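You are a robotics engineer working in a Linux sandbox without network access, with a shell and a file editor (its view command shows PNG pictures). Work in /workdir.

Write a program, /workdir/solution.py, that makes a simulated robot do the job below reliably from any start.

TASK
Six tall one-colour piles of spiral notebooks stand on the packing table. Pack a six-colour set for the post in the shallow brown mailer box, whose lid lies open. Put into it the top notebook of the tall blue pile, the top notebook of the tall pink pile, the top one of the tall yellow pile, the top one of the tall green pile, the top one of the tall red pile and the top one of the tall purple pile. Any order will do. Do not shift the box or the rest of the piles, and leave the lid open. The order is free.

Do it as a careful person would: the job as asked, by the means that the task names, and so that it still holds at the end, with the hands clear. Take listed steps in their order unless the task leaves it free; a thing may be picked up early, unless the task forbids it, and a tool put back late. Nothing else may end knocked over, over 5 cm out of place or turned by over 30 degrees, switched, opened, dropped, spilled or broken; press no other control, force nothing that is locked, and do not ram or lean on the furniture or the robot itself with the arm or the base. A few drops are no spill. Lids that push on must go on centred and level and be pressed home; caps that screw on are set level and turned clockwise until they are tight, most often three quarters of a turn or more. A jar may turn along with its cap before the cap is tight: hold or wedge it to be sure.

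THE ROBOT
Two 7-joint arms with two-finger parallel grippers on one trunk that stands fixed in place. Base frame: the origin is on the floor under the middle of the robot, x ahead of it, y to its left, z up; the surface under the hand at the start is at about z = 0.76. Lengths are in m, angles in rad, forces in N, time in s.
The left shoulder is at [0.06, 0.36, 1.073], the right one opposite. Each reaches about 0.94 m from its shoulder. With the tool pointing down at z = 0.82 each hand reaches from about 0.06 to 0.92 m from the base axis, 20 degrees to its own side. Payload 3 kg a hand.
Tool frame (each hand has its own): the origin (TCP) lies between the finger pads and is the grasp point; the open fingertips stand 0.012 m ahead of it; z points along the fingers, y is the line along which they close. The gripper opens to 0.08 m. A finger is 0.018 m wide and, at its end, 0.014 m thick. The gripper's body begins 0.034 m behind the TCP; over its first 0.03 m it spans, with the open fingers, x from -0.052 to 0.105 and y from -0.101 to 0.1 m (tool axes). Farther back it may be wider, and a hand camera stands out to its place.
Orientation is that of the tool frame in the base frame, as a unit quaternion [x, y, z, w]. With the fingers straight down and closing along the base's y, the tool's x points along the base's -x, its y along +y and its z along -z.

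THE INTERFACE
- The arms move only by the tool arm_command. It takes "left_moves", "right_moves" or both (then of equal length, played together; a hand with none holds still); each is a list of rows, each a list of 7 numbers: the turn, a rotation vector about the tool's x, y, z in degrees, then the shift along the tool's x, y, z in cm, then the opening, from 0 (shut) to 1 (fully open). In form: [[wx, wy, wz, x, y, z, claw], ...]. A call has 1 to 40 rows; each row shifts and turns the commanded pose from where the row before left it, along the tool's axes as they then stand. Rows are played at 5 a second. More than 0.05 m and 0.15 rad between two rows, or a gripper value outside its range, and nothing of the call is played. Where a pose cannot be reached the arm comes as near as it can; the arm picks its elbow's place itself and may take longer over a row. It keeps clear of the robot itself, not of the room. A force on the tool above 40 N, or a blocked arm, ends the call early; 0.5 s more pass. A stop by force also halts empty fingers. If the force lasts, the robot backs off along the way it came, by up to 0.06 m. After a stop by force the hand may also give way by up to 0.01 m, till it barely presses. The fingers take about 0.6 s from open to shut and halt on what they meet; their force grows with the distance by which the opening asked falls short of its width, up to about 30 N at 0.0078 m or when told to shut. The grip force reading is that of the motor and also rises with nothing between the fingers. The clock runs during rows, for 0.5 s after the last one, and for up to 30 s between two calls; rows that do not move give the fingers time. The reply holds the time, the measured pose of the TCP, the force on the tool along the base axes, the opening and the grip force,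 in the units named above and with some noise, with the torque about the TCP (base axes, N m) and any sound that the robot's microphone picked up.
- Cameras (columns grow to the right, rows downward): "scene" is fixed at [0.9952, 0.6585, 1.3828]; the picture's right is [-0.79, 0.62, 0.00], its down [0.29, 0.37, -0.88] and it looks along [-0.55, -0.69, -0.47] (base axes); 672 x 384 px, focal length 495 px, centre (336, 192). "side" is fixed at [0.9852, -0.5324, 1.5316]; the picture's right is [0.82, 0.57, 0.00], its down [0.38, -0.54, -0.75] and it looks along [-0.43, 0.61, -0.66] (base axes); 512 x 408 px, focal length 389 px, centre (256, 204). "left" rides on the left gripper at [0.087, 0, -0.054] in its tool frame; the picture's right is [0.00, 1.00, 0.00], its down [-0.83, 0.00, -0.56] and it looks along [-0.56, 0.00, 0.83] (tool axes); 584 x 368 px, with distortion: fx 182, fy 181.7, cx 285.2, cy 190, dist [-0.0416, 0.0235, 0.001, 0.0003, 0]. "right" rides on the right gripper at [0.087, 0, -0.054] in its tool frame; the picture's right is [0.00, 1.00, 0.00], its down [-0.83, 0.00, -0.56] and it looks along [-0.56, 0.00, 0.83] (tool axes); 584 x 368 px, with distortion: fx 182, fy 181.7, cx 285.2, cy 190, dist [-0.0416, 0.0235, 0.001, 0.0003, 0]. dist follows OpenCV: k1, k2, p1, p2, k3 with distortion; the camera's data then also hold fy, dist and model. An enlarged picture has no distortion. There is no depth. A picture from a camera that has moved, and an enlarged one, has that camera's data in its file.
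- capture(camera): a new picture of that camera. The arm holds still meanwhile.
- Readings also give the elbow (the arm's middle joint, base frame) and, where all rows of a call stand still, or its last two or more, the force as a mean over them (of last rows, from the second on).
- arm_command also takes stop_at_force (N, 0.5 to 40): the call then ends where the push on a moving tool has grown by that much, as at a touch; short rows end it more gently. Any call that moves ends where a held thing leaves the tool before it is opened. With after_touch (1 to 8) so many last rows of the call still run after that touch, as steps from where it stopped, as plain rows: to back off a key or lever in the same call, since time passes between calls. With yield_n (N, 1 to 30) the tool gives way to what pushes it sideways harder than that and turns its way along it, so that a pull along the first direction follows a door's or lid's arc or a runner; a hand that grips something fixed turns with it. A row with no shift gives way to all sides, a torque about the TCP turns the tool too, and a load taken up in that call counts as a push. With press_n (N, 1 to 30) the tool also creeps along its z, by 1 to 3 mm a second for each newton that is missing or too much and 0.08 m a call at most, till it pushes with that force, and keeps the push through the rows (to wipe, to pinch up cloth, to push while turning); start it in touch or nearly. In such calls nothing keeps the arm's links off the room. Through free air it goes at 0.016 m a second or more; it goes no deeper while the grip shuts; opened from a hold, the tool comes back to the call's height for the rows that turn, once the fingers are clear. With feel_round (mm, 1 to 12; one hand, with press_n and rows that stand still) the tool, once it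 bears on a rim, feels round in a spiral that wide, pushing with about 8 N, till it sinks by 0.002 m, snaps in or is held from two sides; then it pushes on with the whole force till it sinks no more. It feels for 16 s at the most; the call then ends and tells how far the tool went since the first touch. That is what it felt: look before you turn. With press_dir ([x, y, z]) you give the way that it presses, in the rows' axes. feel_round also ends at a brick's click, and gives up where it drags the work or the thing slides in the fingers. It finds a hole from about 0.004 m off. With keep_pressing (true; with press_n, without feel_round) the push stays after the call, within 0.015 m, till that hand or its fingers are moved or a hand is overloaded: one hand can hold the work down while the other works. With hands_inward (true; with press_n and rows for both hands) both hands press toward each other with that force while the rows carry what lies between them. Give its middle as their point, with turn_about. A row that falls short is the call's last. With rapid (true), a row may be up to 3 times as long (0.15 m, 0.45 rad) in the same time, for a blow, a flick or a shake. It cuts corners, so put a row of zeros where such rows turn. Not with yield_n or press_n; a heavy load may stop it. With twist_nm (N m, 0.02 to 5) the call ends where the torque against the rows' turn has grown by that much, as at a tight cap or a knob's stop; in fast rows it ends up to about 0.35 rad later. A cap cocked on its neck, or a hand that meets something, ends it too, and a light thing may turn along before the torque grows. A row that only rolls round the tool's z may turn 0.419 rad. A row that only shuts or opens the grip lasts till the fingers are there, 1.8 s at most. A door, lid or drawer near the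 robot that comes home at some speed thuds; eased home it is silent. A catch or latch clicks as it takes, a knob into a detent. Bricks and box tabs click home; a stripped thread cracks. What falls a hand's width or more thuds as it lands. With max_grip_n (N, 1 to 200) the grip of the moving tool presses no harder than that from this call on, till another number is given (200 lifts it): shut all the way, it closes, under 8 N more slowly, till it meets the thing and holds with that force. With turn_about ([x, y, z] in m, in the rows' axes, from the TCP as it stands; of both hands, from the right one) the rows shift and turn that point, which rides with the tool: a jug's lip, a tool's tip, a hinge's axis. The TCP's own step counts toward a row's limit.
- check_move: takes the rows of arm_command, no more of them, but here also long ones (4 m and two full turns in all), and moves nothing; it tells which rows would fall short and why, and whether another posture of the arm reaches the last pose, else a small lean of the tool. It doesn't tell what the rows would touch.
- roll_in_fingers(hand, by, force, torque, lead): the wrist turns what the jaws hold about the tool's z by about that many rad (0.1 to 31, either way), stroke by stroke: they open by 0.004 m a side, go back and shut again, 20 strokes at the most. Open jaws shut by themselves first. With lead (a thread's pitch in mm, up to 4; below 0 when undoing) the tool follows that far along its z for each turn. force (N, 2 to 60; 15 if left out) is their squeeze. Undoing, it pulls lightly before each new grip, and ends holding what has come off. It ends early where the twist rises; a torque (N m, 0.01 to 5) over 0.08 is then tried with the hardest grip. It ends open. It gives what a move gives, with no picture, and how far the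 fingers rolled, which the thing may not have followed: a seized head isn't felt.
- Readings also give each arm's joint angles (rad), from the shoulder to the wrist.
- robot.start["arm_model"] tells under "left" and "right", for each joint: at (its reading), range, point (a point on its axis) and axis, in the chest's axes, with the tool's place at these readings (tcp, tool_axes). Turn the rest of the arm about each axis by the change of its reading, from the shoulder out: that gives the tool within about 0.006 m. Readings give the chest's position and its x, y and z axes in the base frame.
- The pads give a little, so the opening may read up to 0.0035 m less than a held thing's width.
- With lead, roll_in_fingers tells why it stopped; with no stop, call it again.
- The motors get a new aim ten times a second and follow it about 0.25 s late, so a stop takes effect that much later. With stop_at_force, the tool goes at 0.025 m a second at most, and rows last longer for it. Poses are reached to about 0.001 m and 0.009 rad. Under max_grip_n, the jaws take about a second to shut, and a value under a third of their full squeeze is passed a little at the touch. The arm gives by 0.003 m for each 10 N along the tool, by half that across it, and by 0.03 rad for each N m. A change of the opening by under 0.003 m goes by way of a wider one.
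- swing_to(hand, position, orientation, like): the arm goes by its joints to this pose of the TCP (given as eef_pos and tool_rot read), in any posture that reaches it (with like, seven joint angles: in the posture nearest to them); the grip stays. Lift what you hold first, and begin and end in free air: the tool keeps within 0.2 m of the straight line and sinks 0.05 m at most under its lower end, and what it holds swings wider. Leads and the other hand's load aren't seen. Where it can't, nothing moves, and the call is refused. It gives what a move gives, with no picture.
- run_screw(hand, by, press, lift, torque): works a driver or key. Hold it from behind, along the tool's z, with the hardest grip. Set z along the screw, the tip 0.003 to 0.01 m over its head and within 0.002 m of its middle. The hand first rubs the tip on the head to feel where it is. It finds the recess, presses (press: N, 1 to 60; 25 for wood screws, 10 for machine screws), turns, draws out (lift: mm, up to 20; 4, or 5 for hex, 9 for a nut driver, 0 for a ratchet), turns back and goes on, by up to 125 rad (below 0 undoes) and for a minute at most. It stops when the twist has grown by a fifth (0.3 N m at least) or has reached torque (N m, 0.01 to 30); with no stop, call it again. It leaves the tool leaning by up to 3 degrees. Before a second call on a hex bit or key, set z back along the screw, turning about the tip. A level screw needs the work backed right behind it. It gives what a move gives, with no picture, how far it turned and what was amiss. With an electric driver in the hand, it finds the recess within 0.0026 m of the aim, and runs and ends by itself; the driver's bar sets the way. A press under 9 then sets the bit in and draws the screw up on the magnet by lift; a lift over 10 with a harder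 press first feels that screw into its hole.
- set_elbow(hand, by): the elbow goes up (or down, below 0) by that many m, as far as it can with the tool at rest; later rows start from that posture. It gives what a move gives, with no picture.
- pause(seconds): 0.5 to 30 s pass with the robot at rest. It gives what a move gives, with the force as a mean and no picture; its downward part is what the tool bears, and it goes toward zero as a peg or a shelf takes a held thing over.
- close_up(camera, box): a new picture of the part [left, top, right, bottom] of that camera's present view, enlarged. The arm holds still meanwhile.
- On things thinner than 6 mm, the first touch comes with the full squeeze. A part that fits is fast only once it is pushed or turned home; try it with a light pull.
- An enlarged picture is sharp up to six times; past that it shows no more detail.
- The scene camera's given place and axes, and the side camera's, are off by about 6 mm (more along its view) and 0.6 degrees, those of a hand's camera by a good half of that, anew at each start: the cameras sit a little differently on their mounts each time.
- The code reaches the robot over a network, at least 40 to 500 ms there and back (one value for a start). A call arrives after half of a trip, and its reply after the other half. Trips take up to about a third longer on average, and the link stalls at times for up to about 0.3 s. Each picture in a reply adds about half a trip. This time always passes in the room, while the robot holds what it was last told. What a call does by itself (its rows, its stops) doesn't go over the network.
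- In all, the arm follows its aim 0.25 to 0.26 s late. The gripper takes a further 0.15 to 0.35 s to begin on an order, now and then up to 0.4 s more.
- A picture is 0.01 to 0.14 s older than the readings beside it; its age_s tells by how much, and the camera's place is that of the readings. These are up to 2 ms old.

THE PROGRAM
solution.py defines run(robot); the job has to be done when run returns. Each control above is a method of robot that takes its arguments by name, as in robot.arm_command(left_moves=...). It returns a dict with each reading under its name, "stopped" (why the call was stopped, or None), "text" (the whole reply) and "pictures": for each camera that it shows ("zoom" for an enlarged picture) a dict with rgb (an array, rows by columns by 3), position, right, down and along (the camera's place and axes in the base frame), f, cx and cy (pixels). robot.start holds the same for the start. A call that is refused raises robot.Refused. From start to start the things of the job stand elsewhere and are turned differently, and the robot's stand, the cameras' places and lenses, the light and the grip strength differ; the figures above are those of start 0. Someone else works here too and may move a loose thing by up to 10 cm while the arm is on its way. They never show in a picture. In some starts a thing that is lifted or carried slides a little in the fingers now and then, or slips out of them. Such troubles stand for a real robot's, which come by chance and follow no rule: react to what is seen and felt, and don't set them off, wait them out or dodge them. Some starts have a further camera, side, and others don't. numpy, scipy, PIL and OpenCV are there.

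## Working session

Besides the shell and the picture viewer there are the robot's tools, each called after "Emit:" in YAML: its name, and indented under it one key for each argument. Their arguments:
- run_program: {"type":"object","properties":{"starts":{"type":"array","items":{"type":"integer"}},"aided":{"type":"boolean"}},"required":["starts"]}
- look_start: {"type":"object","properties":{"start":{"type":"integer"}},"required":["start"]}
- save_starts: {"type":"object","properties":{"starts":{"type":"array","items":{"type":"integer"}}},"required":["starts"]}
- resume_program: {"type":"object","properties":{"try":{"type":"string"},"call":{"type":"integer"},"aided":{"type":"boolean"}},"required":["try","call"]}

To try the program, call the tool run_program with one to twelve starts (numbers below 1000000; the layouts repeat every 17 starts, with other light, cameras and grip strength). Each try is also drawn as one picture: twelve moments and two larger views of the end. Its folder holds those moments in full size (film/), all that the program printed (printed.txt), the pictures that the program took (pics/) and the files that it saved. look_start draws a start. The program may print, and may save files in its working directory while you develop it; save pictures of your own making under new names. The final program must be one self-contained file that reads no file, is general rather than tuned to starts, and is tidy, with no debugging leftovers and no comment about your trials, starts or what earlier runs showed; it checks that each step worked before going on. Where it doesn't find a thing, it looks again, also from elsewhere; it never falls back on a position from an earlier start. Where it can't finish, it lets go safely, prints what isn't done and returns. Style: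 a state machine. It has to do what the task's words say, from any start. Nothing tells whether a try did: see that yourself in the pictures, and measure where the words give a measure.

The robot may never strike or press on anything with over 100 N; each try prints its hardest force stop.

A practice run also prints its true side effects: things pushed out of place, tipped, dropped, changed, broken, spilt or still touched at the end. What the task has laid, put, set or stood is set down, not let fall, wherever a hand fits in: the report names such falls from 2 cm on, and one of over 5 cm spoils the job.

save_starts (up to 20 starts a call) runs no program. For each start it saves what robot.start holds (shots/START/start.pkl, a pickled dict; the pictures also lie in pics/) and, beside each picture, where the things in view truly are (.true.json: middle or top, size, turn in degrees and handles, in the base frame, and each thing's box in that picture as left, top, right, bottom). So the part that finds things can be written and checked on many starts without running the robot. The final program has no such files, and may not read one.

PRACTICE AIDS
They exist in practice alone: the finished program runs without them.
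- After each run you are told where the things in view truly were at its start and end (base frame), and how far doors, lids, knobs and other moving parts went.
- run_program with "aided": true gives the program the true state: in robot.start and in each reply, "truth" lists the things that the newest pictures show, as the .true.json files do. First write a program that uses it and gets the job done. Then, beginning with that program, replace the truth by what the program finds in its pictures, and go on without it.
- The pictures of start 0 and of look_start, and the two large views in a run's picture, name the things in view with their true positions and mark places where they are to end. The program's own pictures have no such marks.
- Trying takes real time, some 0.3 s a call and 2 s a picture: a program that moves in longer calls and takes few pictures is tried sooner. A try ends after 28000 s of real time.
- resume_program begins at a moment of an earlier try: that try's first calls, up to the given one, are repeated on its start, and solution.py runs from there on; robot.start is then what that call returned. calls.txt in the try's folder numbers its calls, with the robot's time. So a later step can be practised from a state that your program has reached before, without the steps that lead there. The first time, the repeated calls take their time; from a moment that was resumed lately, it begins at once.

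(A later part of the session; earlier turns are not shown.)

Emit:
run_program:
  starts: [5117,76535,131089,209868,255038,337897,377780,425194,515159,568574,629027,686879]

```text
start 5117: the program ran to its end; ended at 522 s after 240 calls; force stops 0; side effects: none; picture: runs/039_start5117/film.png
truly, at the start (base frame, m): spiral notebook middle [0.75, 0.302, 0.94], turned 90.0 degrees; mailer box middle [0.332, 0.135, 0.792], turned 122.0 degrees; spiral notebook middle [0.719, 0.172, 0.924], turned 90.0 degrees; spiral notebook middle [0.714, 0.062, 0.916], turned 90.0 degrees; spiral notebook middle [0.715, -0.275, 0.906], turned 90.0 degrees; spiral notebook middle [0.72, -0.172, 0.906], turned 90.0 degrees; spiral notebook middle [0.715, -0.058, 0.896], turned 90.0 degrees; notebook cover middle [0.715, -0.27, 0.91], turned to -0.0 degrees (shut 0.0, open 185.0); mailer box flap middle [0.548, -0.213, 0.876], turned to 0.0 degrees (shut 100.0, open 0.0); notebook cover middle [0.741, -0.277, 0.9], turned to -0.0 degrees (shut 0.0, open 185.0); spiral notebook middle [0.742, -0.281, 0.895], turned 100.0 degrees; notebook cover middle [0.72, -0.167, 0.91], turned to -0.0 degrees (shut 0.0, open 185.0); notebook cover middle [0.741, -0.268, 0.891], turned to -0.0 degrees (shut 0.0, open 185.0); spiral notebook middle [0.74, -0.263, 0.887], turned -78.0 degrees; far ear of the mailer box flap middle [0.458, -0.275, 0.877], turned to 0.0 degrees (shut 95.0, open 0.0); near ear of the mailer box flap middle [0.643, -0.161, 0.877], turned to 0.0 degrees (shut 95.0, open 0.0)
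truly, at the end (base frame, m): spiral notebook middle [0.338, 0.08, 0.769], turned -58.0 degrees; mailer box middle [0.332, 0.135, 0.792], turned 122.0 degrees; spiral notebook middle [0.349, 0.075, 0.779], turned -58.0 degrees; spiral notebook middle [0.34, 0.076, 0.789], turned -58.0 degrees; spiral notebook middle [0.282, 0.17, 0.769], turned -58.0 degrees; spiral notebook middle [0.284, 0.168, 0.78], turned -59.0 degrees; spiral notebook middle [0.28, 0.172, 0.79], turned -58.0 degrees
truly, parts that move: notebook cover turns from 0 (shut) to 185 (open) degrees: -0 at the start, -0 to -0 on the way, -0 at the end; mailer box flap turns from 100 (shut) to 0 (open) degrees: 0 at the start, -6.7 to 0 on the way, -6.7 at the end; notebook cover turns from 0 (shut) to 185 (open) degrees: -0 at the start, -0 to -0 on the way, -0 at the end; notebook cover turns from 0 (shut) to 185 (open) degrees: -0 at the start, -0 to -0 on the way, -0 at the end; notebook cover turns from 0 (shut) to 185 (open) degrees: -0 at the start, -0 to -0 on the way, -0 at the end; far ear of the mailer box flap turns from 95 (shut) to 0 (open) degrees: 0 at the start, -1.4 to 0 on the way, -1.4 at the end; near ear of the mailer box flap turns from 95 (shut) to 0 (open) degrees: 0 at the start, -3.9 to 0 on the way, -3.9 at the end; notebook cover turns from 0 (shut) to 185 (open) degrees: -0 at the start, -0 to -0 on the way, -0 at the end
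All six notebooks are in the box.

start 76535: the program ran to its end; ended at 519 s after 252 calls; force stops 0; side effects: none; picture: runs/039_start76535/film.png
truly, at the start (base frame, m): spiral notebook middle [0.9, 0.252, 0.94], turned 90.0 degrees; mailer box middle [0.543, 0.193, 0.792], turned 57.0 degrees; spiral notebook middle [0.869, 0.122, 0.924], turned 90.0 degrees; spiral notebook middle [0.864, 0.012, 0.916], turned 90.0 degrees; spiral notebook middle [0.865, -0.325, 0.906], turned 90.0 degrees; spiral notebook middle [0.87, -0.222, 0.906], turned 90.0 degrees; spiral notebook middle [0.865, -0.108, 0.896], turned 90.0 degrees; near ear of the mailer box flap middle [0.407, -0.214, 0.877], turned to 0.0 degrees (shut 95.0, open 0.0); notebook cover middle [0.865, -0.32, 0.91], turned to -0.0 degrees (shut 0.0, open 185.0); notebook cover middle [0.87, -0.217, 0.91], turned to -0.0 degrees (shut 0.0, open 185.0); notebook cover middle [0.891, -0.327, 0.9], turned to -0.0 degrees (shut 0.0, open 185.0); spiral notebook middle [0.892, -0.331, 0.895], turned 100.0 degrees; notebook cover middle [0.891, -0.318, 0.891], turned to -0.0 degrees (shut 0.0, open 185.0); spiral notebook middle [0.89, -0.313, 0.887], turned -78.0 degrees; stiff spiral notebook middle [0.893, -0.328, 0.878], turned 100.0 degrees; notebook cover middle [0.894, -0.214, 0.9], turned to -0.0 degrees (shut 0.0, open 185.0)
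truly, at the end (base frame, m): spiral notebook middle [0.559, 0.26, 0.769], turned -123.0 degrees; mailer box middle [0.543, 0.193, 0.792], turned 57.0 degrees; spiral notebook middle [0.553, 0.253, 0.779], turned -123.0 degrees; spiral notebook middle [0.556, 0.256, 0.79], turned -125.0 degrees; spiral notebook middle [0.497, 0.166, 0.769], turned -124.0 degrees; spiral notebook middle [0.491, 0.158, 0.779], turned -124.0 degrees; spiral notebook middle [0.495, 0.162, 0.789], turned -124.0 degrees
truly, parts that move: near ear of the mailer box flap turns from 95 (shut) to 0 (open) degrees: 0 at the start, -0.7 to 0 on the way, -0.7 at the end; notebook cover turns from 0 (shut) to 185 (open) degrees: -0 at the start, -0 to -0 on the way, -0 at the end; notebook cover turns from 0 (shut) to 185 (open) degrees: -0 at the start, -0 to -0 on the way, -0 at the end; notebook cover turns from 0 (shut) to 185 (open) degrees: -0 at the start, -0 to -0 on the way, -0 at the end; notebook cover turns from 0 (shut) to 185 (open) degrees: -0 at the start, -0 to -0 on the way, -0 at the end; notebook cover turns from 0 (shut) to 185 (open) degrees: -0 at the start, -0 to -0 on the way, -0 at the end; mailer box lid turns from 0 (shut) to 170 (open) degrees: 170 at the start, 170 to 170 on the way, 170 at the end; notebook cover turns from 0 (shut) to 185 (open) degrees: -0 at the start, -0 to -0 on the way, -0 at the end
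All six notebooks are in the box.

start 131089: the program ran to its end; ended at 536 s after 240 calls; force stops 0; side effects: none; picture: runs/039_start131089/film.png
truly, at the start (base frame, m): spiral notebook middle [0.75, 0.302, 0.94], turned 90.0 degrees; mailer box middle [0.469, -0.205, 0.792], turned -67.0 degrees; spiral notebook middle [0.719, 0.172, 0.924], turned 90.0 degrees; spiral notebook middle [0.714, 0.062, 0.916], turned 90.0 degrees; spiral notebook middle [0.715, -0.275, 0.906], turned 90.0 degrees; spiral notebook middle [0.72, -0.172, 0.906], turned 90.0 degrees; spiral notebook middle [0.715, -0.058, 0.896], turned 90.0 degrees; notebook cover middle [0.719, 0.176, 0.928], turned to -0.0 degrees (shut 0.0, open 185.0); notebook cover middle [0.744, 0.174, 0.917], turned to -0.0 degrees (shut 0.0, open 185.0); notebook cover middle [0.75, 0.307, 0.944], turned to -0.0 degrees (shut 0.0, open 185.0); spiral notebook middle [0.743, 0.169, 0.913], turned 86.0 degrees; notebook cover middle [0.744, 0.181, 0.909], turned to -0.0 degrees (shut 0.0, open 185.0); notebook cover middle [0.714, 0.067, 0.919], turned to -0.0 degrees (shut 0.0, open 185.0); spiral notebook middle [0.744, 0.186, 0.905], turned -94.0 degrees; stiff spiral notebook middle [0.743, 0.17, 0.896], turned 88.0 degrees; notebook cover middle [0.772, 0.309, 0.935], turned to -0.0 degrees (shut 0.0, open 185.0)
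truly, at the end (base frame, m): spiral notebook middle [0.471, -0.149, 0.769], turned 113.0 degrees; mailer box middle [0.469, -0.205, 0.792], turned -67.0 degrees; spiral notebook middle [0.471, -0.149, 0.78], turned 112.0 degrees; spiral notebook middle [0.467, -0.138, 0.789], turned 113.0 degrees; spiral notebook middle [0.514, -0.251, 0.769], turned 113.0 degrees; spiral notebook middle [0.512, -0.243, 0.779], turned 113.0 degrees; spiral notebook middle [0.514, -0.248, 0.789], turned 113.0 degrees
truly, parts that move: notebook cover turns from 0 (shut) to 185 (open) degrees: -0 at the start, -0 to -0 on the way, -0 at the end; notebook cover turns from 0 (shut) to 185 (open) degrees: -0 at the start, -0 to -0 on the way, -0 at the end; notebook cover turns from 0 (shut) to 185 (open) degrees: -0 at the start, -0 to -0 on the way, -0 at the end; notebook cover turns from 0 (shut) to 185 (open) degrees: -0 at the start, -0 to -0 on the way, -0 at the end; notebook cover turns from 0 (shut) to 185 (open) degrees: -0 at the start, -0 to -0 on the way, -0 at the end; notebook cover turns from 0 (shut) to 185 (open) degrees: -0 at the start, -0 to -0 on the way, -0 at the end; far ear of the mailer box flap turns from 95 (shut) to 0 (open) degrees: 0 at the start, 0 to 0 on the way, 0 at the end; mailer box flap turns from 100 (shut) to 0 (open) degrees: 0 at the start, 0 to 0 on the way, 0 at the end
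All six notebooks are in the box.

start 209868: the program ran to its end; ended at 477 s after 240 calls; force stops 0; side effects: none; picture: runs/039_start209868/film.png
truly, at the start (base frame, m): spiral notebook middle [0.85, 0.402, 0.94], turned 90.0 degrees; mailer box middle [0.507, -0.039, 0.792], turned 40.0 degrees; spiral notebook middle [0.819, 0.272, 0.924], turned 90.0 degrees; spiral notebook middle [0.814, 0.162, 0.916], turned 90.0 degrees; spiral notebook middle [0.815, -0.175, 0.906], turned 90.0 degrees; spiral notebook middle [0.82, -0.072, 0.906], turned 90.0 degrees; spiral notebook middle [0.815, 0.042, 0.896], turned 90.0 degrees; mailer box lid middle [0.311, -0.202, 0.849], turned to 170.0 degrees (shut 0.0, open 170.0); notebook cover middle [0.815, -0.17, 0.91], turned to -0.0 degrees (shut 0.0, open 185.0); notebook cover middle [0.82, -0.067, 0.91], turned to -0.0 degrees (shut 0.0, open 185.0); notebook cover middle [0.841, -0.177, 0.9], turned to -0.0 degrees (shut 0.0, open 185.0); spiral notebook middle [0.842, -0.181, 0.895], turned 100.0 degrees; notebook cover middle [0.841, -0.168, 0.891], turned to -0.0 degrees (shut 0.0, open 185.0); spiral notebook middle [0.84, -0.163, 0.887], turned -78.0 degrees; near ear of the mailer box flap middle [0.257, -0.388, 0.877], turned to 0.0 degrees (shut 95.0, open 0.0); stiff spiral notebook middle [0.843, -0.178, 0.878], turned 100.0 degrees
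truly, at the end (base frame, m): spiral notebook middle [0.451, -0.055, 0.769], turned -140.0 degrees; mailer box middle [0.507, -0.039, 0.792], turned 40.0 degrees; spiral notebook middle [0.451, -0.054, 0.78], turned -140.0 degrees; spiral notebook middle [0.446, -0.061, 0.789], turned -140.0 degrees; spiral notebook middle [0.561, -0.024, 0.769], turned 39.0 degrees; spiral notebook middle [0.568, -0.02, 0.779], turned 40.0 degrees; spiral notebook middle [0.563, -0.023, 0.789], turned 40.0 degrees
truly, parts that move: mailer box lid turns from 0 (shut) to 170 (open) degrees: 170 at the start, 170 to 170 on the way, 170 at the end; notebook cover turns from 0 (shut) to 185 (open) degrees: -0 at the start, -0 to -0 on the way, -0 at the end; notebook cover turns from 0 (shut) to 185 (open) degrees: -0 at the start, -0 to -0 on the way, -0 at the end; notebook cover turns from 0 (shut) to 185 (open) degrees: -0 at the start, -0 to -0 on the way, -0 at the end; notebook cover turns from 0 (shut) to 185 (open) degrees: -0 at the start, -0 to -0 on the way, -0 at the end; near ear of the mailer box flap turns from 95 (shut) to 0 (open) degrees: 0 at the start, -0.7 to 0 on the way, -0.7 at the end; notebook cover turns from 0 (shut) to 185 (open) degrees: -0 at the start, -0 to -0 on the way, -0 at the end; notebook cover turns from 0 (shut) to 185 (open) degrees: -0 at the start, -0 to -0 on the way, -0 at the end
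All six notebooks are in the box.

start 255038: the program ran to its end; ended at 512 s after 240 calls; force stops 0; side effects: none; picture: runs/039_start255038/film.png
truly, at the start (base frame, m): spiral notebook middle [0.8, 0.352, 0.94], turned 90.0 degrees; mailer box middle [0.504, 0.083, 0.792], turned -75.0 degrees; spiral notebook middle [0.769, 0.222, 0.924], turned 90.0 degrees; spiral notebook middle [0.764, 0.112, 0.916], turned 90.0 degrees; spiral notebook middle [0.765, -0.225, 0.906], turned 90.0 degrees; spiral notebook middle [0.77, -0.122, 0.906], turned 90.0 degrees; spiral notebook middle [0.765, -0.008, 0.896], turned 90.0 degrees; notebook cover middle [0.8, 0.357, 0.944], turned to -0.0 degrees (shut 0.0, open 185.0); notebook cover middle [0.769, 0.226, 0.928], turned to -0.0 degrees (shut 0.0, open 185.0); mailer box lid middle [0.439, 0.33, 0.849], turned to 170.0 degrees (shut 0.0, open 170.0); notebook cover middle [0.822, 0.359, 0.935], turned to -0.0 degrees (shut 0.0, open 185.0); far ear of the mailer box flap middle [0.504, 0.512, 0.877], turned to 0.0 degrees (shut 95.0, open 0.0); notebook cover middle [0.794, 0.224, 0.917], turned to -0.0 degrees (shut 0.0, open 185.0); notebook cover middle [0.82, 0.352, 0.926], turned to -0.0 degrees (shut 0.0, open 185.0); spiral notebook middle [0.823, 0.364, 0.931], turned -96.0 degrees; spiral notebook middle [0.819, 0.347, 0.922], turned 83.0 degrees
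truly, at the end (base frame, m): spiral notebook middle [0.542, 0.029, 0.769], turned 103.0 degrees; mailer box middle [0.504, 0.083, 0.792], turned -75.0 degrees; spiral notebook middle [0.541, 0.036, 0.779], turned 104.0 degrees; spiral notebook middle [0.542, 0.03, 0.789], turned 104.0 degrees; spiral notebook middle [0.514, 0.139, 0.769], turned 103.0 degrees; spiral notebook middle [0.512, 0.147, 0.779], turned 104.0 degrees; spiral notebook middle [0.511, 0.144, 0.79], turned 102.0 degrees
truly, parts that move: notebook cover turns from 0 (shut) to 185 (open) degrees: -0 at the start, -0 to -0 on the way, -0 at the end; notebook cover turns from 0 (shut) to 185 (open) degrees: -0 at the start, -0 to -0 on the way, -0 at the end; mailer box lid turns from 0 (shut) to 170 (open) degrees: 170 at the start, 170 to 170 on the way, 170 at the end; notebook cover turns from 0 (shut) to 185 (open) degrees: -0 at the start, -0 to -0 on the way, -0 at the end; far ear of the mailer box flap turns from 95 (shut) to 0 (open) degrees: 0 at the start, 0 to 0 on the way, 0 at the end; notebook cover turns from 0 (shut) to 185 (open) degrees: -0 at the start, -0 to -0 on the way, -0 at the end; notebook cover turns from 0 (shut) to 185 (open) degrees: -0 at the start, -0 to -0 on the way, -0 at the end; notebook cover turns from 0 (shut) to 185 (open) degrees: -0 at the start, -0 to -0 on the way, -0 at the end
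All six notebooks are in the box.

start 337897: the program ran to its end; ended at 592 s after 240 calls; force stops 0; side effects: none; picture: runs/039_start337897/film.png
truly, at the start (base frame, m): spiral notebook middle [0.8, 0.302, 0.94], turned 90.0 degrees; mailer box middle [0.537, -0.007, 0.792], turned -46.0 degrees; spiral notebook middle [0.769, 0.172, 0.924], turned 90.0 degrees; spiral notebook middle [0.764, 0.062, 0.916], turned 90.0 degrees; spiral notebook middle [0.765, -0.275, 0.906], turned 90.0 degrees; spiral notebook middle [0.77, -0.172, 0.906], turned 90.0 degrees; spiral notebook middle [0.765, -0.058, 0.896], turned 90.0 degrees; notebook cover middle [0.8, 0.307, 0.944], turned to -0.0 degrees (shut 0.0, open 185.0); notebook cover middle [0.769, 0.176, 0.928], turned to -0.0 degrees (shut 0.0, open 185.0); notebook cover middle [0.822, 0.309, 0.935], turned to -0.0 degrees (shut 0.0, open 185.0); notebook cover middle [0.794, 0.174, 0.917], turned to -0.0 degrees (shut 0.0, open 185.0); notebook cover middle [0.82, 0.302, 0.926], turned to -0.0 degrees (shut 0.0, open 185.0); spiral notebook middle [0.819, 0.297, 0.922], turned 83.0 degrees; spiral notebook middle [0.823, 0.314, 0.931], turned -96.0 degrees; notebook cover middle [0.794, 0.181, 0.909], turned to -0.0 degrees (shut 0.0, open 185.0); spiral notebook middle [0.793, 0.169, 0.913], turned 86.0 degrees
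truly, at the end (base frame, m): spiral notebook middle [0.596, -0.034, 0.769], turned 135.0 degrees; mailer box middle [0.537, -0.007, 0.792], turned -45.0 degrees; spiral notebook middle [0.597, -0.033, 0.78], turned 134.0 degrees; spiral notebook middle [0.588, -0.024, 0.789], turned 134.0 degrees; spiral notebook middle [0.517, 0.046, 0.769], turned 133.0 degrees; spiral notebook middle [0.512, 0.053, 0.779], turned 133.0 degrees; spiral notebook middle [0.516, 0.048, 0.789], turned 133.0 degrees
truly, parts that move: notebook cover turns from 0 (shut) to 185 (open) degrees: -0 at the start, -0 to -0 on the way, -0 at the end; notebook cover turns from 0 (shut) to 185 (open) degrees: -0 at the start, -0 to -0 on the way, -0 at the end; notebook cover turns from 0 (shut) to 185 (open) degrees: -0 at the start, -0 to -0 on the way, -0 at the end; notebook cover turns from 0 (shut) to 185 (open) degrees: -0 at the start, -0 to -0 on the way, -0 at the end; notebook cover turns from 0 (shut) to 185 (open) degrees: -0 at the start, -0 to -0 on the way, -0 at the end; notebook cover turns from 0 (shut) to 185 (open) degrees: -0 at the start, -0 to -0 on the way, -0 at the end; mailer box lid turns from 0 (shut) to 170 (open) degrees: 170 at the start, 170 to 170 on the way, 170 at the end; mailer box flap turns from 100 (shut) to 0 (open) degrees: 0 at the start, 0 to 0 on the way, 0 at the end
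All six notebooks are in the box.

start 377780: the program ran to its end; ended at 580 s after 240 calls; force stops 0; side effects: none; picture: runs/039_start377780/film.png
truly, at the start (base frame, m): spiral notebook middle [0.75, 0.302, 0.94], turned 90.0 degrees; mailer box middle [0.478, 0.081, 0.792], turned -71.0 degrees; spiral notebook middle [0.719, 0.172, 0.924], turned 90.0 degrees; spiral notebook middle [0.714, 0.062, 0.916], turned 90.0 degrees; spiral notebook middle [0.715, -0.275, 0.906], turned 90.0 degrees; spiral notebook middle [0.72, -0.172, 0.906], turned 90.0 degrees; spiral notebook middle [0.715, -0.058, 0.896], turned 90.0 degrees; notebook cover middle [0.715, -0.27, 0.91], turned to -0.0 degrees (shut 0.0, open 185.0); notebook cover middle [0.741, -0.277, 0.9], turned to -0.0 degrees (shut 0.0, open 185.0); notebook cover middle [0.72, -0.167, 0.91], turned to -0.0 degrees (shut 0.0, open 185.0); spiral notebook middle [0.742, -0.281, 0.895], turned 100.0 degrees; notebook cover middle [0.741, -0.267, 0.891], turned to -0.0 degrees (shut 0.0, open 185.0); spiral notebook middle [0.74, -0.263, 0.887], turned -78.0 degrees; stiff spiral notebook middle [0.743, -0.278, 0.878], turned 100.0 degrees; notebook cover middle [0.744, -0.164, 0.9], turned to -0.0 degrees (shut 0.0, open 185.0); spiral notebook middle [0.744, -0.168, 0.896], turned 95.0 degrees
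truly, at the end (base frame, m): spiral notebook middle [0.521, 0.032, 0.769], turned 108.0 degrees; mailer box middle [0.478, 0.081, 0.792], turned -71.0 degrees; spiral notebook middle [0.522, 0.03, 0.78], turned 109.0 degrees; spiral notebook middle [0.517, 0.042, 0.789], turned 110.0 degrees; spiral notebook middle [0.483, 0.138, 0.769], turned 110.0 degrees; spiral notebook middle [0.481, 0.146, 0.779], turned 110.0 degrees; spiral notebook middle [0.483, 0.141, 0.789], turned 110.0 degrees
truly, parts that move: notebook cover turns from 0 (shut) to 185 (open) degrees: -0 at the start, -0 to -0 on the way, -0 at the end; notebook cover turns from 0 (shut) to 185 (open) degrees: -0 at the start, -0 to -0 on the way, -0 at the end; notebook cover turns from 0 (shut) to 185 (open) degrees: -0 at the start, -0 to -0 on the way, -0 at the end; notebook cover turns from 0 (shut) to 185 (open) degrees: -0 at the start, -0 to -0 on the way, -0 at the end; notebook cover turns from 0 (shut) to 185 (open) degrees: -0 at the start, -0 to -0 on the way, -0 at the end; notebook cover turns from 0 (shut) to 185 (open) degrees: -0 at the start, -0 to -0 on the way, -0 at the end; notebook cover turns from 0 (shut) to 185 (open) degrees: -0 at the start, -0 to -0 on the way, -0 at the end; notebook cover turns from 0 (shut) to 185 (open) degrees: -0 at the start, -0 to -0 on the way, -0 at the end
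All six notebooks are in the box.

start 425194: the program ran to its end; ended at 505 s after 240 calls; force stops 0; side effects: none; picture: runs/039_start425194/film.png
truly, at the start (base frame, m): spiral notebook middle [0.8, 0.252, 0.94], turned 90.0 degrees; mailer box middle [0.472, -0.32, 0.792], turned 36.0 degrees; spiral notebook middle [0.769, 0.122, 0.924], turned 90.0 degrees; spiral notebook middle [0.764, 0.012, 0.916], turned 90.0 degrees; spiral notebook middle [0.765, -0.325, 0.906], turned 90.0 degrees; spiral notebook middle [0.77, -0.222, 0.906], turned 90.0 degrees; spiral notebook middle [0.765, -0.108, 0.896], turned 90.0 degrees; notebook cover middle [0.765, -0.32, 0.91], turned to -0.0 degrees (shut 0.0, open 185.0); notebook cover middle [0.77, -0.217, 0.91], turned to -0.0 degrees (shut 0.0, open 185.0); notebook cover middle [0.791, -0.327, 0.9], turned to -0.0 degrees (shut 0.0, open 185.0); notebook cover middle [0.794, -0.214, 0.9], turned to -0.0 degrees (shut 0.0, open 185.0); spiral notebook middle [0.794, -0.218, 0.896], turned 95.0 degrees; notebook cover middle [0.791, -0.317, 0.891], turned to -0.0 degrees (shut 0.0, open 185.0); spiral notebook middle [0.79, -0.313, 0.887], turned -78.0 degrees; spiral notebook middle [0.792, -0.331, 0.895], turned 100.0 degrees; notebook cover middle [0.791, -0.207, 0.891], turned to -0.0 degrees (shut 0.0, open 185.0)
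truly, at the end (base frame, m): spiral notebook middle [0.525, -0.312, 0.769], turned 35.0 degrees; mailer box middle [0.473, -0.32, 0.792], turned 35.0 degrees; spiral notebook middle [0.532, -0.308, 0.779], turned 35.0 degrees; spiral notebook middle [0.529, -0.309, 0.79], turned 34.0 degrees; spiral notebook middle [0.415, -0.333, 0.769], turned -145.0 degrees; spiral notebook middle [0.414, -0.332, 0.78], turned -145.0 degrees; spiral notebook middle [0.414, -0.333, 0.791], turned -145.0 degrees; near ear of the mailer box flap middle [0.196, -0.65, 0.875], turned to -1.4 degrees (shut 95.0, open 0.0)
truly, parts that move: notebook cover turns from 0 (shut) to 185 (open) degrees: -0 at the start, -0 to -0 on the way, -0 at the end; notebook cover turns from 0 (shut) to 185 (open) degrees: -0 at the start, -0 to -0 on the way, -0 at the end; notebook cover turns from 0 (shut) to 185 (open) degrees: -0 at the start, -0 to -0 on the way, -0 at the end; notebook cover turns from 0 (shut) to 185 (open) degrees: -0 at the start, -0 to -0 on the way, -0 at the end; notebook cover turns from 0 (shut) to 185 (open) degrees: -0 at the start, -0 to -0 on the way, -0 at the end; notebook cover turns from 0 (shut) to 185 (open) degrees: -0 at the start, -0 to -0 on the way, -0 at the end; notebook cover turns from 0 (shut) to 185 (open) degrees: -0 at the start, -0 to -0 on the way, -0 at the end; notebook cover turns from 0 (shut) to 185 (open) degrees: -0 at the start, -0 to -0 on the way, -0 at the end
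All six notebooks are in the box.

start 515159: the program ran to its end; ended at 466 s after 240 calls; force stops 0; side effects: none; picture: runs/039_start515159/film.png
truly, at the start (base frame, m): spiral notebook middle [0.75, 0.302, 0.94], turned 90.0 degrees; mailer box middle [0.496, 0.086, 0.792], turned 45.0 degrees; spiral notebook middle [0.719, 0.172, 0.924], turned 90.0 degrees; spiral notebook middle [0.714, 0.062, 0.916], turned 90.0 degrees; spiral notebook middle [0.715, -0.275, 0.906], turned 90.0 degrees; spiral notebook middle [0.72, -0.172, 0.906], turned 90.0 degrees; spiral notebook middle [0.715, -0.058, 0.896], turned 90.0 degrees; notebook cover middle [0.72, -0.167, 0.91], turned to -0.0 degrees (shut 0.0, open 185.0); notebook cover middle [0.719, 0.176, 0.928], turned to -0.0 degrees (shut 0.0, open 185.0); notebook cover middle [0.715, -0.27, 0.91], turned to -0.0 degrees (shut 0.0, open 185.0); notebook cover middle [0.75, 0.307, 0.944], turned to -0.0 degrees (shut 0.0, open 185.0); notebook cover middle [0.744, -0.164, 0.9], turned to -0.0 degrees (shut 0.0, open 185.0); notebook cover middle [0.741, -0.277, 0.9], turned to -0.0 degrees (shut 0.0, open 185.0); spiral notebook middle [0.744, -0.169, 0.896], turned 95.0 degrees; notebook cover middle [0.741, -0.158, 0.891], turned to -0.0 degrees (shut 0.0, open 185.0); notebook cover middle [0.744, 0.174, 0.917], turned to -0.0 degrees (shut 0.0, open 185.0)
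truly, at the end (base frame, m): spiral notebook middle [0.468, 0.024, 0.769], turned 45.0 degrees; mailer box middle [0.497, 0.085, 0.792], turned 45.0 degrees; spiral notebook middle [0.475, 0.029, 0.779], turned 44.0 degrees; spiral notebook middle [0.47, 0.026, 0.789], turned 44.0 degrees; spiral notebook middle [0.552, 0.105, 0.769], turned 45.0 degrees; spiral notebook middle [0.557, 0.112, 0.779], turned 45.0 degrees; spiral notebook middle [0.552, 0.106, 0.789], turned 45.0 degrees
truly, parts that move: notebook cover turns from 0 (shut) to 185 (open) degrees: -0 at the start, -0 to -0 on the way, -0 at the end; notebook cover turns from 0 (shut) to 185 (open) degrees: -0 at the start, -0 to -0 on the way, -0 at the end; notebook cover turns from 0 (shut) to 185 (open) degrees: -0 at the start, -0 to -0 on the way, -0 at the end; notebook cover turns from 0 (shut) to 185 (open) degrees: -0 at the start, -0 to -0 on the way, -0 at the end; notebook cover turns from 0 (shut) to 185 (open) degrees: -0 at the start, -0 to -0 on the way, -0 at the end; notebook cover turns from 0 (shut) to 185 (open) degrees: -0 at the start, -0 to -0 on the way, -0 at the end; notebook cover turns from 0 (shut) to 185 (open) degrees: -0 at the start, -0 to -0 on the way, -0 at the end; notebook cover turns from 0 (shut) to 185 (open) degrees: -0 at the start, -0 to -0 on the way, -0 at the end
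All six notebooks are in the box.

start 568574: the program ran to its end; ended at 502 s after 240 calls; force stops 0; side effects: none; picture: runs/039_start568574/film.png
truly, at the start (base frame, m): spiral notebook middle [0.75, 0.302, 0.94], turned 90.0 degrees; mailer box middle [0.418, 0.214, 0.792], turned -60.0 degrees; spiral notebook middle [0.719, 0.172, 0.924], turned 90.0 degrees; spiral notebook middle [0.714, 0.062, 0.916], turned 90.0 degrees; spiral notebook middle [0.715, -0.275, 0.906], turned 90.0 degrees; spiral notebook middle [0.72, -0.172, 0.906], turned 90.0 degrees; spiral notebook middle [0.715, -0.058, 0.896], turned 90.0 degrees; notebook cover middle [0.719, 0.176, 0.928], turned to -0.0 degrees (shut 0.0, open 185.0); notebook cover middle [0.715, -0.27, 0.91], turned to -0.0 degrees (shut 0.0, open 185.0); notebook cover middle [0.72, -0.167, 0.91], turned to -0.0 degrees (shut 0.0, open 185.0); notebook cover middle [0.75, 0.307, 0.944], turned to -0.0 degrees (shut 0.0, open 185.0); notebook cover middle [0.744, 0.174, 0.917], turned to -0.0 degrees (shut 0.0, open 185.0); spiral notebook middle [0.743, 0.169, 0.913], turned 86.0 degrees; notebook cover middle [0.744, 0.181, 0.909], turned to -0.0 degrees (shut 0.0, open 185.0); notebook cover middle [0.714, 0.067, 0.919], turned to -0.0 degrees (shut 0.0, open 185.0); spiral notebook middle [0.744, 0.186, 0.905], turned -94.0 degrees
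truly, at the end (base frame, m): spiral notebook middle [0.367, 0.256, 0.769], turned -60.0 degrees; mailer box middle [0.418, 0.214, 0.792], turned -59.0 degrees; spiral notebook middle [0.367, 0.255, 0.78], turned -60.0 degrees; spiral notebook middle [0.372, 0.247, 0.789], turned -61.0 degrees; spiral notebook middle [0.469, 0.174, 0.769], turned 120.0 degrees; spiral notebook middle [0.465, 0.181, 0.779], turned 120.0 degrees; spiral notebook middle [0.468, 0.176, 0.789], turned 120.0 degrees; far ear of the mailer box flap middle [0.301, 0.628, 0.875], turned to -1.4 degrees (shut 95.0, open 0.0); mailer box flap middle [0.21, 0.567, 0.875], turned to -1.4 degrees (shut 100.0, open 0.0)
truly, parts that move: notebook cover turns from 0 (shut) to 185 (open) degrees: -0 at the start, -0 to -0 on the way, -0 at the end; notebook cover turns from 0 (shut) to 185 (open) degrees: -0 at the start, -0 to -0 on the way, -0 at the end; notebook cover turns from 0 (shut) to 185 (open) degrees: -0 at the start, -0 to -0 on the way, -0 at the end; notebook cover turns from 0 (shut) to 185 (open) degrees: -0 at the start, -0 to -0 on the way, -0 at the end; notebook cover turns from 0 (shut) to 185 (open) degrees: -0 at the start, -0 to -0 on the way, -0 at the end; notebook cover turns from 0 (shut) to 185 (open) degrees: -0 at the start, -0 to -0 on the way, -0 at the end; notebook cover turns from 0 (shut) to 185 (open) degrees: -0 at the start, -0 to -0 on the way, -0 at the end; notebook cover turns from 0 (shut) to 185 (open) degrees: -0 at the start, -0 to -0 on the way, -0 at the end
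All six notebooks are in the box.

start 629027: the program ran to its end; ended at 541 s after 242 calls; force stops 0; side effects: none; picture: runs/039_start629027/film.png
truly, at the start (base frame, m): spiral notebook middle [0.75, 0.352, 0.94], turned 90.0 degrees; mailer box middle [0.333, -0.061, 0.792], turned -91.0 degrees; spiral notebook middle [0.719, 0.222, 0.924], turned 90.0 degrees; spiral notebook middle [0.714, 0.112, 0.916], turned 90.0 degrees; spiral notebook middle [0.715, -0.225, 0.906], turned 90.0 degrees; spiral notebook middle [0.72, -0.122, 0.906], turned 90.0 degrees; spiral notebook middle [0.715, -0.008, 0.896], turned 90.0 degrees; notebook cover middle [0.715, -0.22, 0.91], turned to -0.0 degrees (shut 0.0, open 185.0); notebook cover middle [0.741, -0.227, 0.9], turned to -0.0 degrees (shut 0.0, open 185.0); spiral notebook middle [0.742, -0.231, 0.895], turned 100.0 degrees; notebook cover middle [0.72, -0.117, 0.91], turned to -0.0 degrees (shut 0.0, open 185.0); notebook cover middle [0.741, -0.218, 0.891], turned to -0.0 degrees (shut 0.0, open 185.0); spiral notebook middle [0.74, -0.213, 0.887], turned -78.0 degrees; stiff spiral notebook middle [0.743, -0.228, 0.878], turned 100.0 degrees; notebook cover middle [0.719, 0.226, 0.928], turned to -0.0 degrees (shut 0.0, open 185.0); stiff spiral notebook middle [0.741, -0.211, 0.87], turned -79.0 degrees
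truly, at the end (base frame, m): spiral notebook middle [0.308, -0.115, 0.769], turned -91.0 degrees; mailer box middle [0.332, -0.061, 0.792], turned -91.0 degrees; spiral notebook middle [0.307, -0.109, 0.779], turned -91.0 degrees; spiral notebook middle [0.307, -0.12, 0.789], turned -92.0 degrees; spiral notebook middle [0.31, 0.003, 0.769], turned -91.0 degrees; spiral notebook middle [0.309, -0.006, 0.779], turned -91.0 degrees; spiral notebook middle [0.314, -0.003, 0.79], turned -93.0 degrees
truly, parts that move: notebook cover turns from 0 (shut) to 185 (open) degrees: -0 at the start, -0 to -0 on the way, -0 at the end; notebook cover turns from 0 (shut) to 185 (open) degrees: -0 at the start, -0 to -0 on the way, -0 at the end; notebook cover turns from 0 (shut) to 185 (open) degrees: -0 at the start, -0 to -0 on the way, -0 at the end; notebook cover turns from 0 (shut) to 185 (open) degrees: -0 at the start, -0 to -0 on the way, -0 at the end; notebook cover turns from 0 (shut) to 185 (open) degrees: -0 at the start, -0 to -0 on the way, -0 at the end; notebook cover turns from 0 (shut) to 185 (open) degrees: -0 at the start, -0 to -0 on the way, -0 at the end; notebook cover turns from 0 (shut) to 185 (open) degrees: -0 at the start, -0 to -0 on the way, -0 at the end; notebook cover turns from 0 (shut) to 185 (open) degrees: -0 at the start, -0 to -0 on the way, -0 at the end
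All six notebooks are in the box.

start 686879: the program ran to its end; ended at 502 s after 241 calls; force stops 0; side effects: none; picture: runs/039_start686879/film.png
truly, at the start (base frame, m): spiral notebook middle [0.75, 0.302, 0.94], turned 90.0 degrees; mailer box middle [0.377, -0.105, 0.792], turned 110.0 degrees; spiral notebook middle [0.719, 0.172, 0.924], turned 90.0 degrees; spiral notebook middle [0.714, 0.062, 0.916], turned 90.0 degrees; spiral notebook middle [0.715, -0.275, 0.906], turned 90.0 degrees; spiral notebook middle [0.72, -0.172, 0.906], turned 90.0 degrees; spiral notebook middle [0.715, -0.058, 0.896], turned 90.0 degrees; notebook cover middle [0.715, -0.27, 0.91], turned to -0.0 degrees (shut 0.0, open 185.0); notebook cover middle [0.72, -0.167, 0.91], turned to -0.0 degrees (shut 0.0, open 185.0); notebook cover middle [0.75, 0.307, 0.944], turned to -0.0 degrees (shut 0.0, open 185.0); notebook cover middle [0.719, 0.176, 0.928], turned to -0.0 degrees (shut 0.0, open 185.0); notebook cover middle [0.744, -0.164, 0.9], turned to -0.0 degrees (shut 0.0, open 185.0); notebook cover middle [0.741, -0.277, 0.9], turned to -0.0 degrees (shut 0.0, open 185.0); spiral notebook middle [0.744, -0.169, 0.896], turned 95.0 degrees; spiral notebook middle [0.742, -0.281, 0.895], turned 100.0 degrees; notebook cover middle [0.741, -0.268, 0.891], turned to -0.0 degrees (shut 0.0, open 185.0)
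truly, at the end (base frame, m): spiral notebook middle [0.371, -0.158, 0.769], turned -70.0 degrees; mailer box middle [0.377, -0.105, 0.792], turned 111.0 degrees; spiral notebook middle [0.374, -0.166, 0.779], turned -70.0 degrees; spiral notebook middle [0.372, -0.161, 0.789], turned -70.0 degrees; spiral notebook middle [0.334, -0.057, 0.769], turned -70.0 degrees; spiral notebook middle [0.333, -0.058, 0.78], turned -70.0 degrees; spiral notebook middle [0.337, -0.065, 0.789], turned -70.0 degrees
truly, parts that move: notebook cover turns from 0 (shut) to 185 (open) degrees: -0 at the start, -0 to -0 on the way, -0 at the end; notebook cover turns from 0 (shut) to 185 (open) degrees: -0 at the start, -0 to -0 on the way, -0 at the end; notebook cover turns from 0 (shut) to 185 (open) degrees: -0 at the start, -0 to -0 on the way, -0 at the end; notebook cover turns from 0 (shut) to 185 (open) degrees: -0 at the start, -0 to -0 on the way, -0 at the end; notebook cover turns from 0 (shut) to 185 (open) degrees: -0 at the start, -0 to -0 on the way, -0 at the end; notebook cover turns from 0 (shut) to 185 (open) degrees: -0 at the start, -0 to -0 on the way, -0 at the end; notebook cover turns from 0 (shut) to 185 (open) degrees: -0 at the start, -0 to -0 on the way, -0 at the end; notebook cover turns from 0 (shut) to 185 (open) degrees: -0 at the start, -0 to -0 on the way, -0 at the end
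All six notebooks are in the box.
```

Emit:
run_program:
  starts: [753469,799047,858599,904585,965429]

```text
start 753469: the program ran to its end; ended at 517 s after 243 calls; force stops 0; side effects: none; picture: runs/040_start753469/film.png
truly, at the start (base frame, m): spiral notebook middle [0.85, 0.402, 0.94], turned 90.0 degrees; mailer box middle [0.495, -0.024, 0.792], turned -33.0 degrees; spiral notebook middle [0.819, 0.272, 0.924], turned 90.0 degrees; spiral notebook middle [0.814, 0.162, 0.916], turned 90.0 degrees; spiral notebook middle [0.815, -0.175, 0.906], turned 90.0 degrees; spiral notebook middle [0.82, -0.072, 0.906], turned 90.0 degrees; spiral notebook middle [0.815, 0.042, 0.896], turned 90.0 degrees; notebook cover middle [0.819, 0.276, 0.928], turned to -0.0 degrees (shut 0.0, open 185.0); notebook cover middle [0.85, 0.407, 0.944], turned to -0.0 degrees (shut 0.0, open 185.0); notebook cover middle [0.844, 0.274, 0.917], turned to -0.0 degrees (shut 0.0, open 185.0); spiral notebook middle [0.843, 0.269, 0.913], turned 86.0 degrees; notebook cover middle [0.814, 0.167, 0.919], turned to -0.0 degrees (shut 0.0, open 185.0); notebook cover middle [0.844, 0.281, 0.909], turned to -0.0 degrees (shut 0.0, open 185.0); spiral notebook middle [0.844, 0.286, 0.905], turned -94.0 degrees; stiff spiral notebook middle [0.843, 0.27, 0.896], turned 88.0 degrees; stiff spiral notebook middle [0.846, 0.285, 0.887], turned -94.0 degrees
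truly, at the end (base frame, m): spiral notebook middle [0.526, -0.073, 0.769], turned -34.0 degrees; mailer box middle [0.495, -0.025, 0.792], turned -33.0 degrees; spiral notebook middle [0.533, -0.078, 0.779], turned -33.0 degrees; spiral notebook middle [0.528, -0.075, 0.789], turned -33.0 degrees; spiral notebook middle [0.429, -0.01, 0.769], turned -34.0 degrees; spiral notebook middle [0.436, -0.015, 0.779], turned -33.0 degrees; spiral notebook middle [0.431, -0.011, 0.789], turned -33.0 degrees
truly, parts that move: notebook cover turns from 0 (shut) to 185 (open) degrees: -0 at the start, -0 to -0 on the way, -0 at the end; notebook cover turns from 0 (shut) to 185 (open) degrees: -0 at the start, -0 to -0 on the way, -0 at the end; notebook cover turns from 0 (shut) to 185 (open) degrees: -0 at the start, -0 to -0 on the way, -0 at the end; notebook cover turns from 0 (shut) to 185 (open) degrees: -0 at the start, -0 to -0 on the way, -0 at the end; notebook cover turns from 0 (shut) to 185 (open) degrees: -0 at the start, -0 to -0 on the way, -0 at the end; mailer box lid turns from 0 (shut) to 170 (open) degrees: 170 at the start, 170 to 170 on the way, 170 at the end; far ear of the mailer box flap turns from 95 (shut) to 0 (open) degrees: 0 at the start, -1.4 to 0 on the way, -1.4 at the end; notebook cover turns from 0 (shut) to 185 (open) degrees: -0 at the start, -0 to -0 on the way, -0 at the end
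All six notebooks are in the box.

start 799047: the program ran to its end; ended at 488 s after 242 calls; force stops 0; side effects: none; picture: runs/040_start799047/film.png
truly, at the start (base frame, m): spiral notebook middle [0.9, 0.252, 0.94], turned 90.0 degrees; mailer box middle [0.518, 0.036, 0.792], turned 31.0 degrees; spiral notebook middle [0.869, 0.122, 0.924], turned 90.0 degrees; spiral notebook middle [0.864, 0.012, 0.916], turned 90.0 degrees; spiral notebook middle [0.865, -0.325, 0.906], turned 90.0 degrees; spiral notebook middle [0.87, -0.222, 0.906], turned 90.0 degrees; spiral notebook middle [0.865, -0.108, 0.896], turned 90.0 degrees; notebook cover middle [0.9, 0.257, 0.944], turned to -0.0 degrees (shut 0.0, open 185.0); mailer box lid middle [0.299, -0.095, 0.849], turned to 170.0 degrees (shut 0.0, open 170.0); notebook cover middle [0.87, -0.217, 0.91], turned to -0.0 degrees (shut 0.0, open 185.0)
truly, at the end (base frame, m): spiral notebook middle [0.462, 0.03, 0.769], turned -149.0 degrees; mailer box middle [0.518, 0.037, 0.792], turned 31.0 degrees; spiral notebook middle [0.455, 0.027, 0.779], turned -149.0 degrees; spiral notebook middle [0.46, 0.03, 0.789], turned -149.0 degrees; spiral notebook middle [0.556, 0.087, 0.769], turned -149.0 degrees; spiral notebook middle [0.556, 0.088, 0.78], turned -149.0 degrees; spiral notebook middle [0.549, 0.084, 0.789], turned -149.0 degrees
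truly, parts that move: notebook cover turns from 0 (shut) to 185 (open) degrees: -0 at the start, -0 to -0 on the way, -0 at the end; mailer box lid turns from 0 (shut) to 170 (open) degrees: 170 at the start, 170 to 170 on the way, 170 at the end; notebook cover turns from 0 (shut) to 185 (open) degrees: -0 at the start, -0 to -0 on the way, -0 at the end; notebook cover turns from 0 (shut) to 185 (open) degrees: -0 at the start, -0 to -0 on the way, -0 at the end; notebook cover turns from 0 (shut) to 185 (open) degrees: -0 at the start, -0 to -0 on the way, -0 at the end; notebook cover turns from 0 (shut) to 185 (open) degrees: -0 at the start, -0 to -0 on the way, -0 at the end; notebook cover turns from 0 (shut) to 185 (open) degrees: -0 at the start, -0 to -0 on the way, -0 at the end; notebook cover turns from 0 (shut) to 185 (open) degrees: -0 at the start, -0 to -0 on the way, -0 at the end
All six notebooks are in the box.

start 858599: the program ran to its end; ended at 473 s after 240 calls; force stops 0; side effects: none; picture: runs/040_start858599/film.png
truly, at the start (base frame, m): spiral notebook middle [0.75, 0.252, 0.94], turned 90.0 degrees; mailer box middle [0.33, -0.308, 0.792], turned -91.0 degrees; spiral notebook middle [0.719, 0.122, 0.924], turned 90.0 degrees; spiral notebook middle [0.714, 0.012, 0.916], turned 90.0 degrees; spiral notebook middle [0.715, -0.325, 0.906], turned 90.0 degrees; spiral notebook middle [0.72, -0.222, 0.906], turned 90.0 degrees; spiral notebook middle [0.715, -0.108, 0.896], turned 90.0 degrees; notebook cover middle [0.719, 0.126, 0.928], turned to -0.0 degrees (shut 0.0, open 185.0); notebook cover middle [0.75, 0.257, 0.944], turned to -0.0 degrees (shut 0.0, open 185.0); notebook cover middle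 [0.715, -0.32, 0.91], turned to -0.0 degrees (shut 0.0, open 185.0); notebook cover middle [0.772, 0.259, 0.935], turned to -0.0 degrees (shut 0.0, open 185.0); notebook cover middle [0.744, 0.124, 0.917], turned to -0.0 degrees (shut 0.0, open 185.0); notebook cover middle [0.77, 0.252, 0.926], turned to -0.0 degrees (shut 0.0, open 185.0); spiral notebook middle [0.769, 0.247, 0.922], turned 83.0 degrees; notebook cover middle [0.744, 0.131, 0.909], turned to -0.0 degrees (shut 0.0, open 185.0); spiral notebook middle [0.773, 0.264, 0.931], turned -96.0 degrees
truly, at the end (base frame, m): spiral notebook middle [0.308, -0.244, 0.769], turned -91.0 degrees; mailer box middle [0.33, -0.308, 0.792], turned -91.0 degrees; spiral notebook middle [0.307, -0.244, 0.78], turned -92.0 degrees; spiral notebook middle [0.306, -0.258, 0.789], turned -91.0 degrees; spiral notebook middle [0.308, -0.36, 0.769], turned -90.0 degrees; spiral notebook middle [0.305, -0.369, 0.779], turned -91.0 degrees; spiral notebook middle [0.305, -0.362, 0.789], turned -91.0 degrees
truly, parts that move: notebook cover turns from 0 (shut) to 185 (open) degrees: -0 at the start, -0 to -0 on the way, -0 at the end; notebook cover turns from 0 (shut) to 185 (open) degrees: -0 at the start, -0 to -0 on the way, -0 at the end; notebook cover turns from 0 (shut) to 185 (open) degrees: -0 at the start, -0 to -0 on the way, -0 at the end; notebook cover turns from 0 (shut) to 185 (open) degrees: -0 at the start, -0 to -0 on the way, -0 at the end; notebook cover turns from 0 (shut) to 185 (open) degrees: -0 at the start, -0 to -0 on the way, -0 at the end; notebook cover turns from 0 (shut) to 185 (open) degrees: -0 at the start, -0 to -0 on the way, -0 at the end; notebook cover turns from 0 (shut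) to 185 (open) degrees: -0 at the start, -0 to -0 on the way, -0 at the end; far ear of the mailer box flap turns from 95 (shut) to 0 (open) degrees: 0 at the start, -0.6 to 0 on the way, -0.6 at the end
All six notebooks are in the box.

start 904585: the program ran to its end; ended at 525 s after 260 calls; force stops 0; side effects: none; picture: runs/040_start904585/film.png
truly, at the start (base frame, m): spiral notebook middle [0.8, 0.302, 0.94], turned 90.0 degrees; mailer box middle [0.399, -0.322, 0.792], turned 55.0 degrees; spiral notebook middle [0.769, 0.172, 0.924], turned 90.0 degrees; spiral notebook middle [0.764, 0.062, 0.916], turned 90.0 degrees; spiral notebook middle [0.765, -0.275, 0.906], turned 90.0 degrees; spiral notebook middle [0.77, -0.172, 0.906], turned 90.0 degrees; spiral notebook middle [0.765, -0.058, 0.896], turned 90.0 degrees; notebook cover middle [0.765, -0.27, 0.91], turned to -0.0 degrees (shut 0.0, open 185.0); notebook cover middle [0.791, -0.277, 0.9], turned to -0.0 degrees (shut 0.0, open 185.0); spiral notebook middle [0.792, -0.281, 0.895], turned 100.0 degrees; notebook cover middle [0.77, -0.167, 0.91], turned to -0.0 degrees (shut 0.0, open 185.0); notebook cover middle [0.791, -0.268, 0.891], turned to -0.0 degrees (shut 0.0, open 185.0); spiral notebook middle [0.79, -0.263, 0.887], turned -78.0 degrees; stiff spiral notebook middle [0.793, -0.278, 0.878], turned 100.0 degrees; stiff spiral notebook middle [0.791, -0.261, 0.87], turned -79.0 degrees; notebook cover middle [0.794, -0.164, 0.9], turned to -0.0 degrees (shut 0.0, open 185.0)
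truly, at the end (base frame, m): spiral notebook middle [0.447, -0.296, 0.769], turned 54.0 degrees; mailer box middle [0.399, -0.322, 0.792], turned 55.0 degrees; spiral notebook middle [0.452, -0.29, 0.779], turned 55.0 degrees; spiral notebook middle [0.449, -0.292, 0.79], turned 53.0 degrees; spiral notebook middle [0.347, -0.355, 0.769], turned -125.0 degrees; spiral notebook middle [0.35, -0.35, 0.779], turned -126.0 degrees; spiral notebook middle [0.348, -0.352, 0.79], turned -126.0 degrees; near ear of the mailer box flap middle [0.247, -0.724, 0.875], turned to -1.4 degrees (shut 95.0, open 0.0); mailer box flap middle [0.162, -0.656, 0.875], turned to -1.4 degrees (shut 100.0, open 0.0)
truly, parts that move: notebook cover turns from 0 (shut) to 185 (open) degrees: -0 at the start, -0 to -0 on the way, -0 at the end; notebook cover turns from 0 (shut) to 185 (open) degrees: -0 at the start, -0 to -0 on the way, -0 at the end; notebook cover turns from 0 (shut) to 185 (open) degrees: -0 at the start, -0 to -0 on the way, -0 at the end; notebook cover turns from 0 (shut) to 185 (open) degrees: -0 at the start, -0 to -0 on the way, -0 at the end; notebook cover turns from 0 (shut) to 185 (open) degrees: -0 at the start, -0 to -0 on the way, -0 at the end; notebook cover turns from 0 (shut) to 185 (open) degrees: -0 at the start, -0 to -0 on the way, -0 at the end; notebook cover turns from 0 (shut) to 185 (open) degrees: -0 at the start, -0 to -0 on the way, -0 at the end; notebook cover turns from 0 (shut) to 185 (open) degrees: -0 at the start, -0 to -0 on the way, -0 at the end
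All six notebooks are in the box.

start 965429: the program ran to its end; ended at 508 s after 240 calls; force stops 0; side effects: none; picture: runs/040_start965429/film.png
truly, at the start (base frame, m): spiral notebook middle [0.95, 0.302, 0.94], turned 90.0 degrees; mailer box middle [0.584, -0.212, 0.792], turned 11.0 degrees; spiral notebook middle [0.919, 0.172, 0.924], turned 90.0 degrees; spiral notebook middle [0.914, 0.062, 0.916], turned 90.0 degrees; spiral notebook middle [0.915, -0.275, 0.906], turned 90.0 degrees; spiral notebook middle [0.92, -0.172, 0.906], turned 90.0 degrees; spiral notebook middle [0.915, -0.058, 0.896], turned 90.0 degrees; notebook cover middle [0.915, -0.27, 0.91], turned to -0.0 degrees (shut 0.0, open 185.0); notebook cover middle [0.92, -0.167, 0.91], turned to -0.0 degrees (shut 0.0, open 185.0); notebook cover middle [0.941, -0.277, 0.9], turned to -0.0 degrees (shut 0.0, open 185.0); spiral notebook middle [0.942, -0.281, 0.895], turned 100.0 degrees; notebook cover middle [0.941, -0.268, 0.891], turned to -0.0 degrees (shut 0.0, open 185.0); spiral notebook middle [0.94, -0.263, 0.887], turned -78.0 degrees; stiff spiral notebook middle [0.943, -0.278, 0.878], turned 100.0 degrees; notebook cover middle [0.944, -0.164, 0.9], turned to -0.0 degrees (shut 0.0, open 185.0); spiral notebook middle [0.944, -0.169, 0.896], turned 95.0 degrees
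truly, at the end (base frame, m): spiral notebook middle [0.525, -0.248, 0.769], turned 10.0 degrees; mailer box middle [0.584, -0.212, 0.792], turned 11.0 degrees; spiral notebook middle [0.534, -0.247, 0.779], turned 11.0 degrees; spiral notebook middle [0.527, -0.247, 0.789], turned 12.0 degrees; spiral notebook middle [0.642, -0.177, 0.769], turned -169.0 degrees; spiral notebook middle [0.633, -0.178, 0.779], turned -169.0 degrees; spiral notebook middle [0.639, -0.177, 0.789], turned -169.0 degrees
truly, parts that move: notebook cover turns from 0 (shut) to 185 (open) degrees: -0 at the start, -0 to -0 on the way, -0 at the end; notebook cover turns from 0 (shut) to 185 (open) degrees: -0 at the start, -0 to -0 on the way, -0 at the end; notebook cover turns from 0 (shut) to 185 (open) degrees: -0 at the start, -0 to -0 on the way, -0 at the end; notebook cover turns from 0 (shut) to 185 (open) degrees: -0 at the start, -0 to -0 on the way, -0 at the end; notebook cover turns from 0 (shut) to 185 (open) degrees: -0 at the start, -0 to -0 on the way, -0 at the end; notebook cover turns from 0 (shut) to 185 (open) degrees: -0 at the start, -0 to -0 on the way, -0 at the end; notebook cover turns from 0 (shut) to 185 (open) degrees: -0 at the start, -0 to -0 on the way, -0 at the end; notebook cover turns from 0 (shut) to 185 (open) degrees: -0 at the start, -0 to -0 on the way, -0 at the end
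All six notebooks are in the box.
```

```bash
cd /workdir && ls runs/039_start5117/film | tr '\n' ' '; ls runs/039_start5117/pics/*.png | tail -12 | xargs -n1 basename | tr '\n' ' '
```

```text
00_0s.png 01_24s.png 02_54s.png 03_80s.png 04_102s.png 05_137s.png 06_175s.png 07_220s.png 08_276s.png 09_349s.png 10_431s.png 11_522s.png 205_left.png 215_left.png 221_zoom.png 224_zoom.png 233_left.png 239_left.png 248_left.png 254_zoom.png 257_zoom.png 266_left.png 271_left.png 281_left.png 
```

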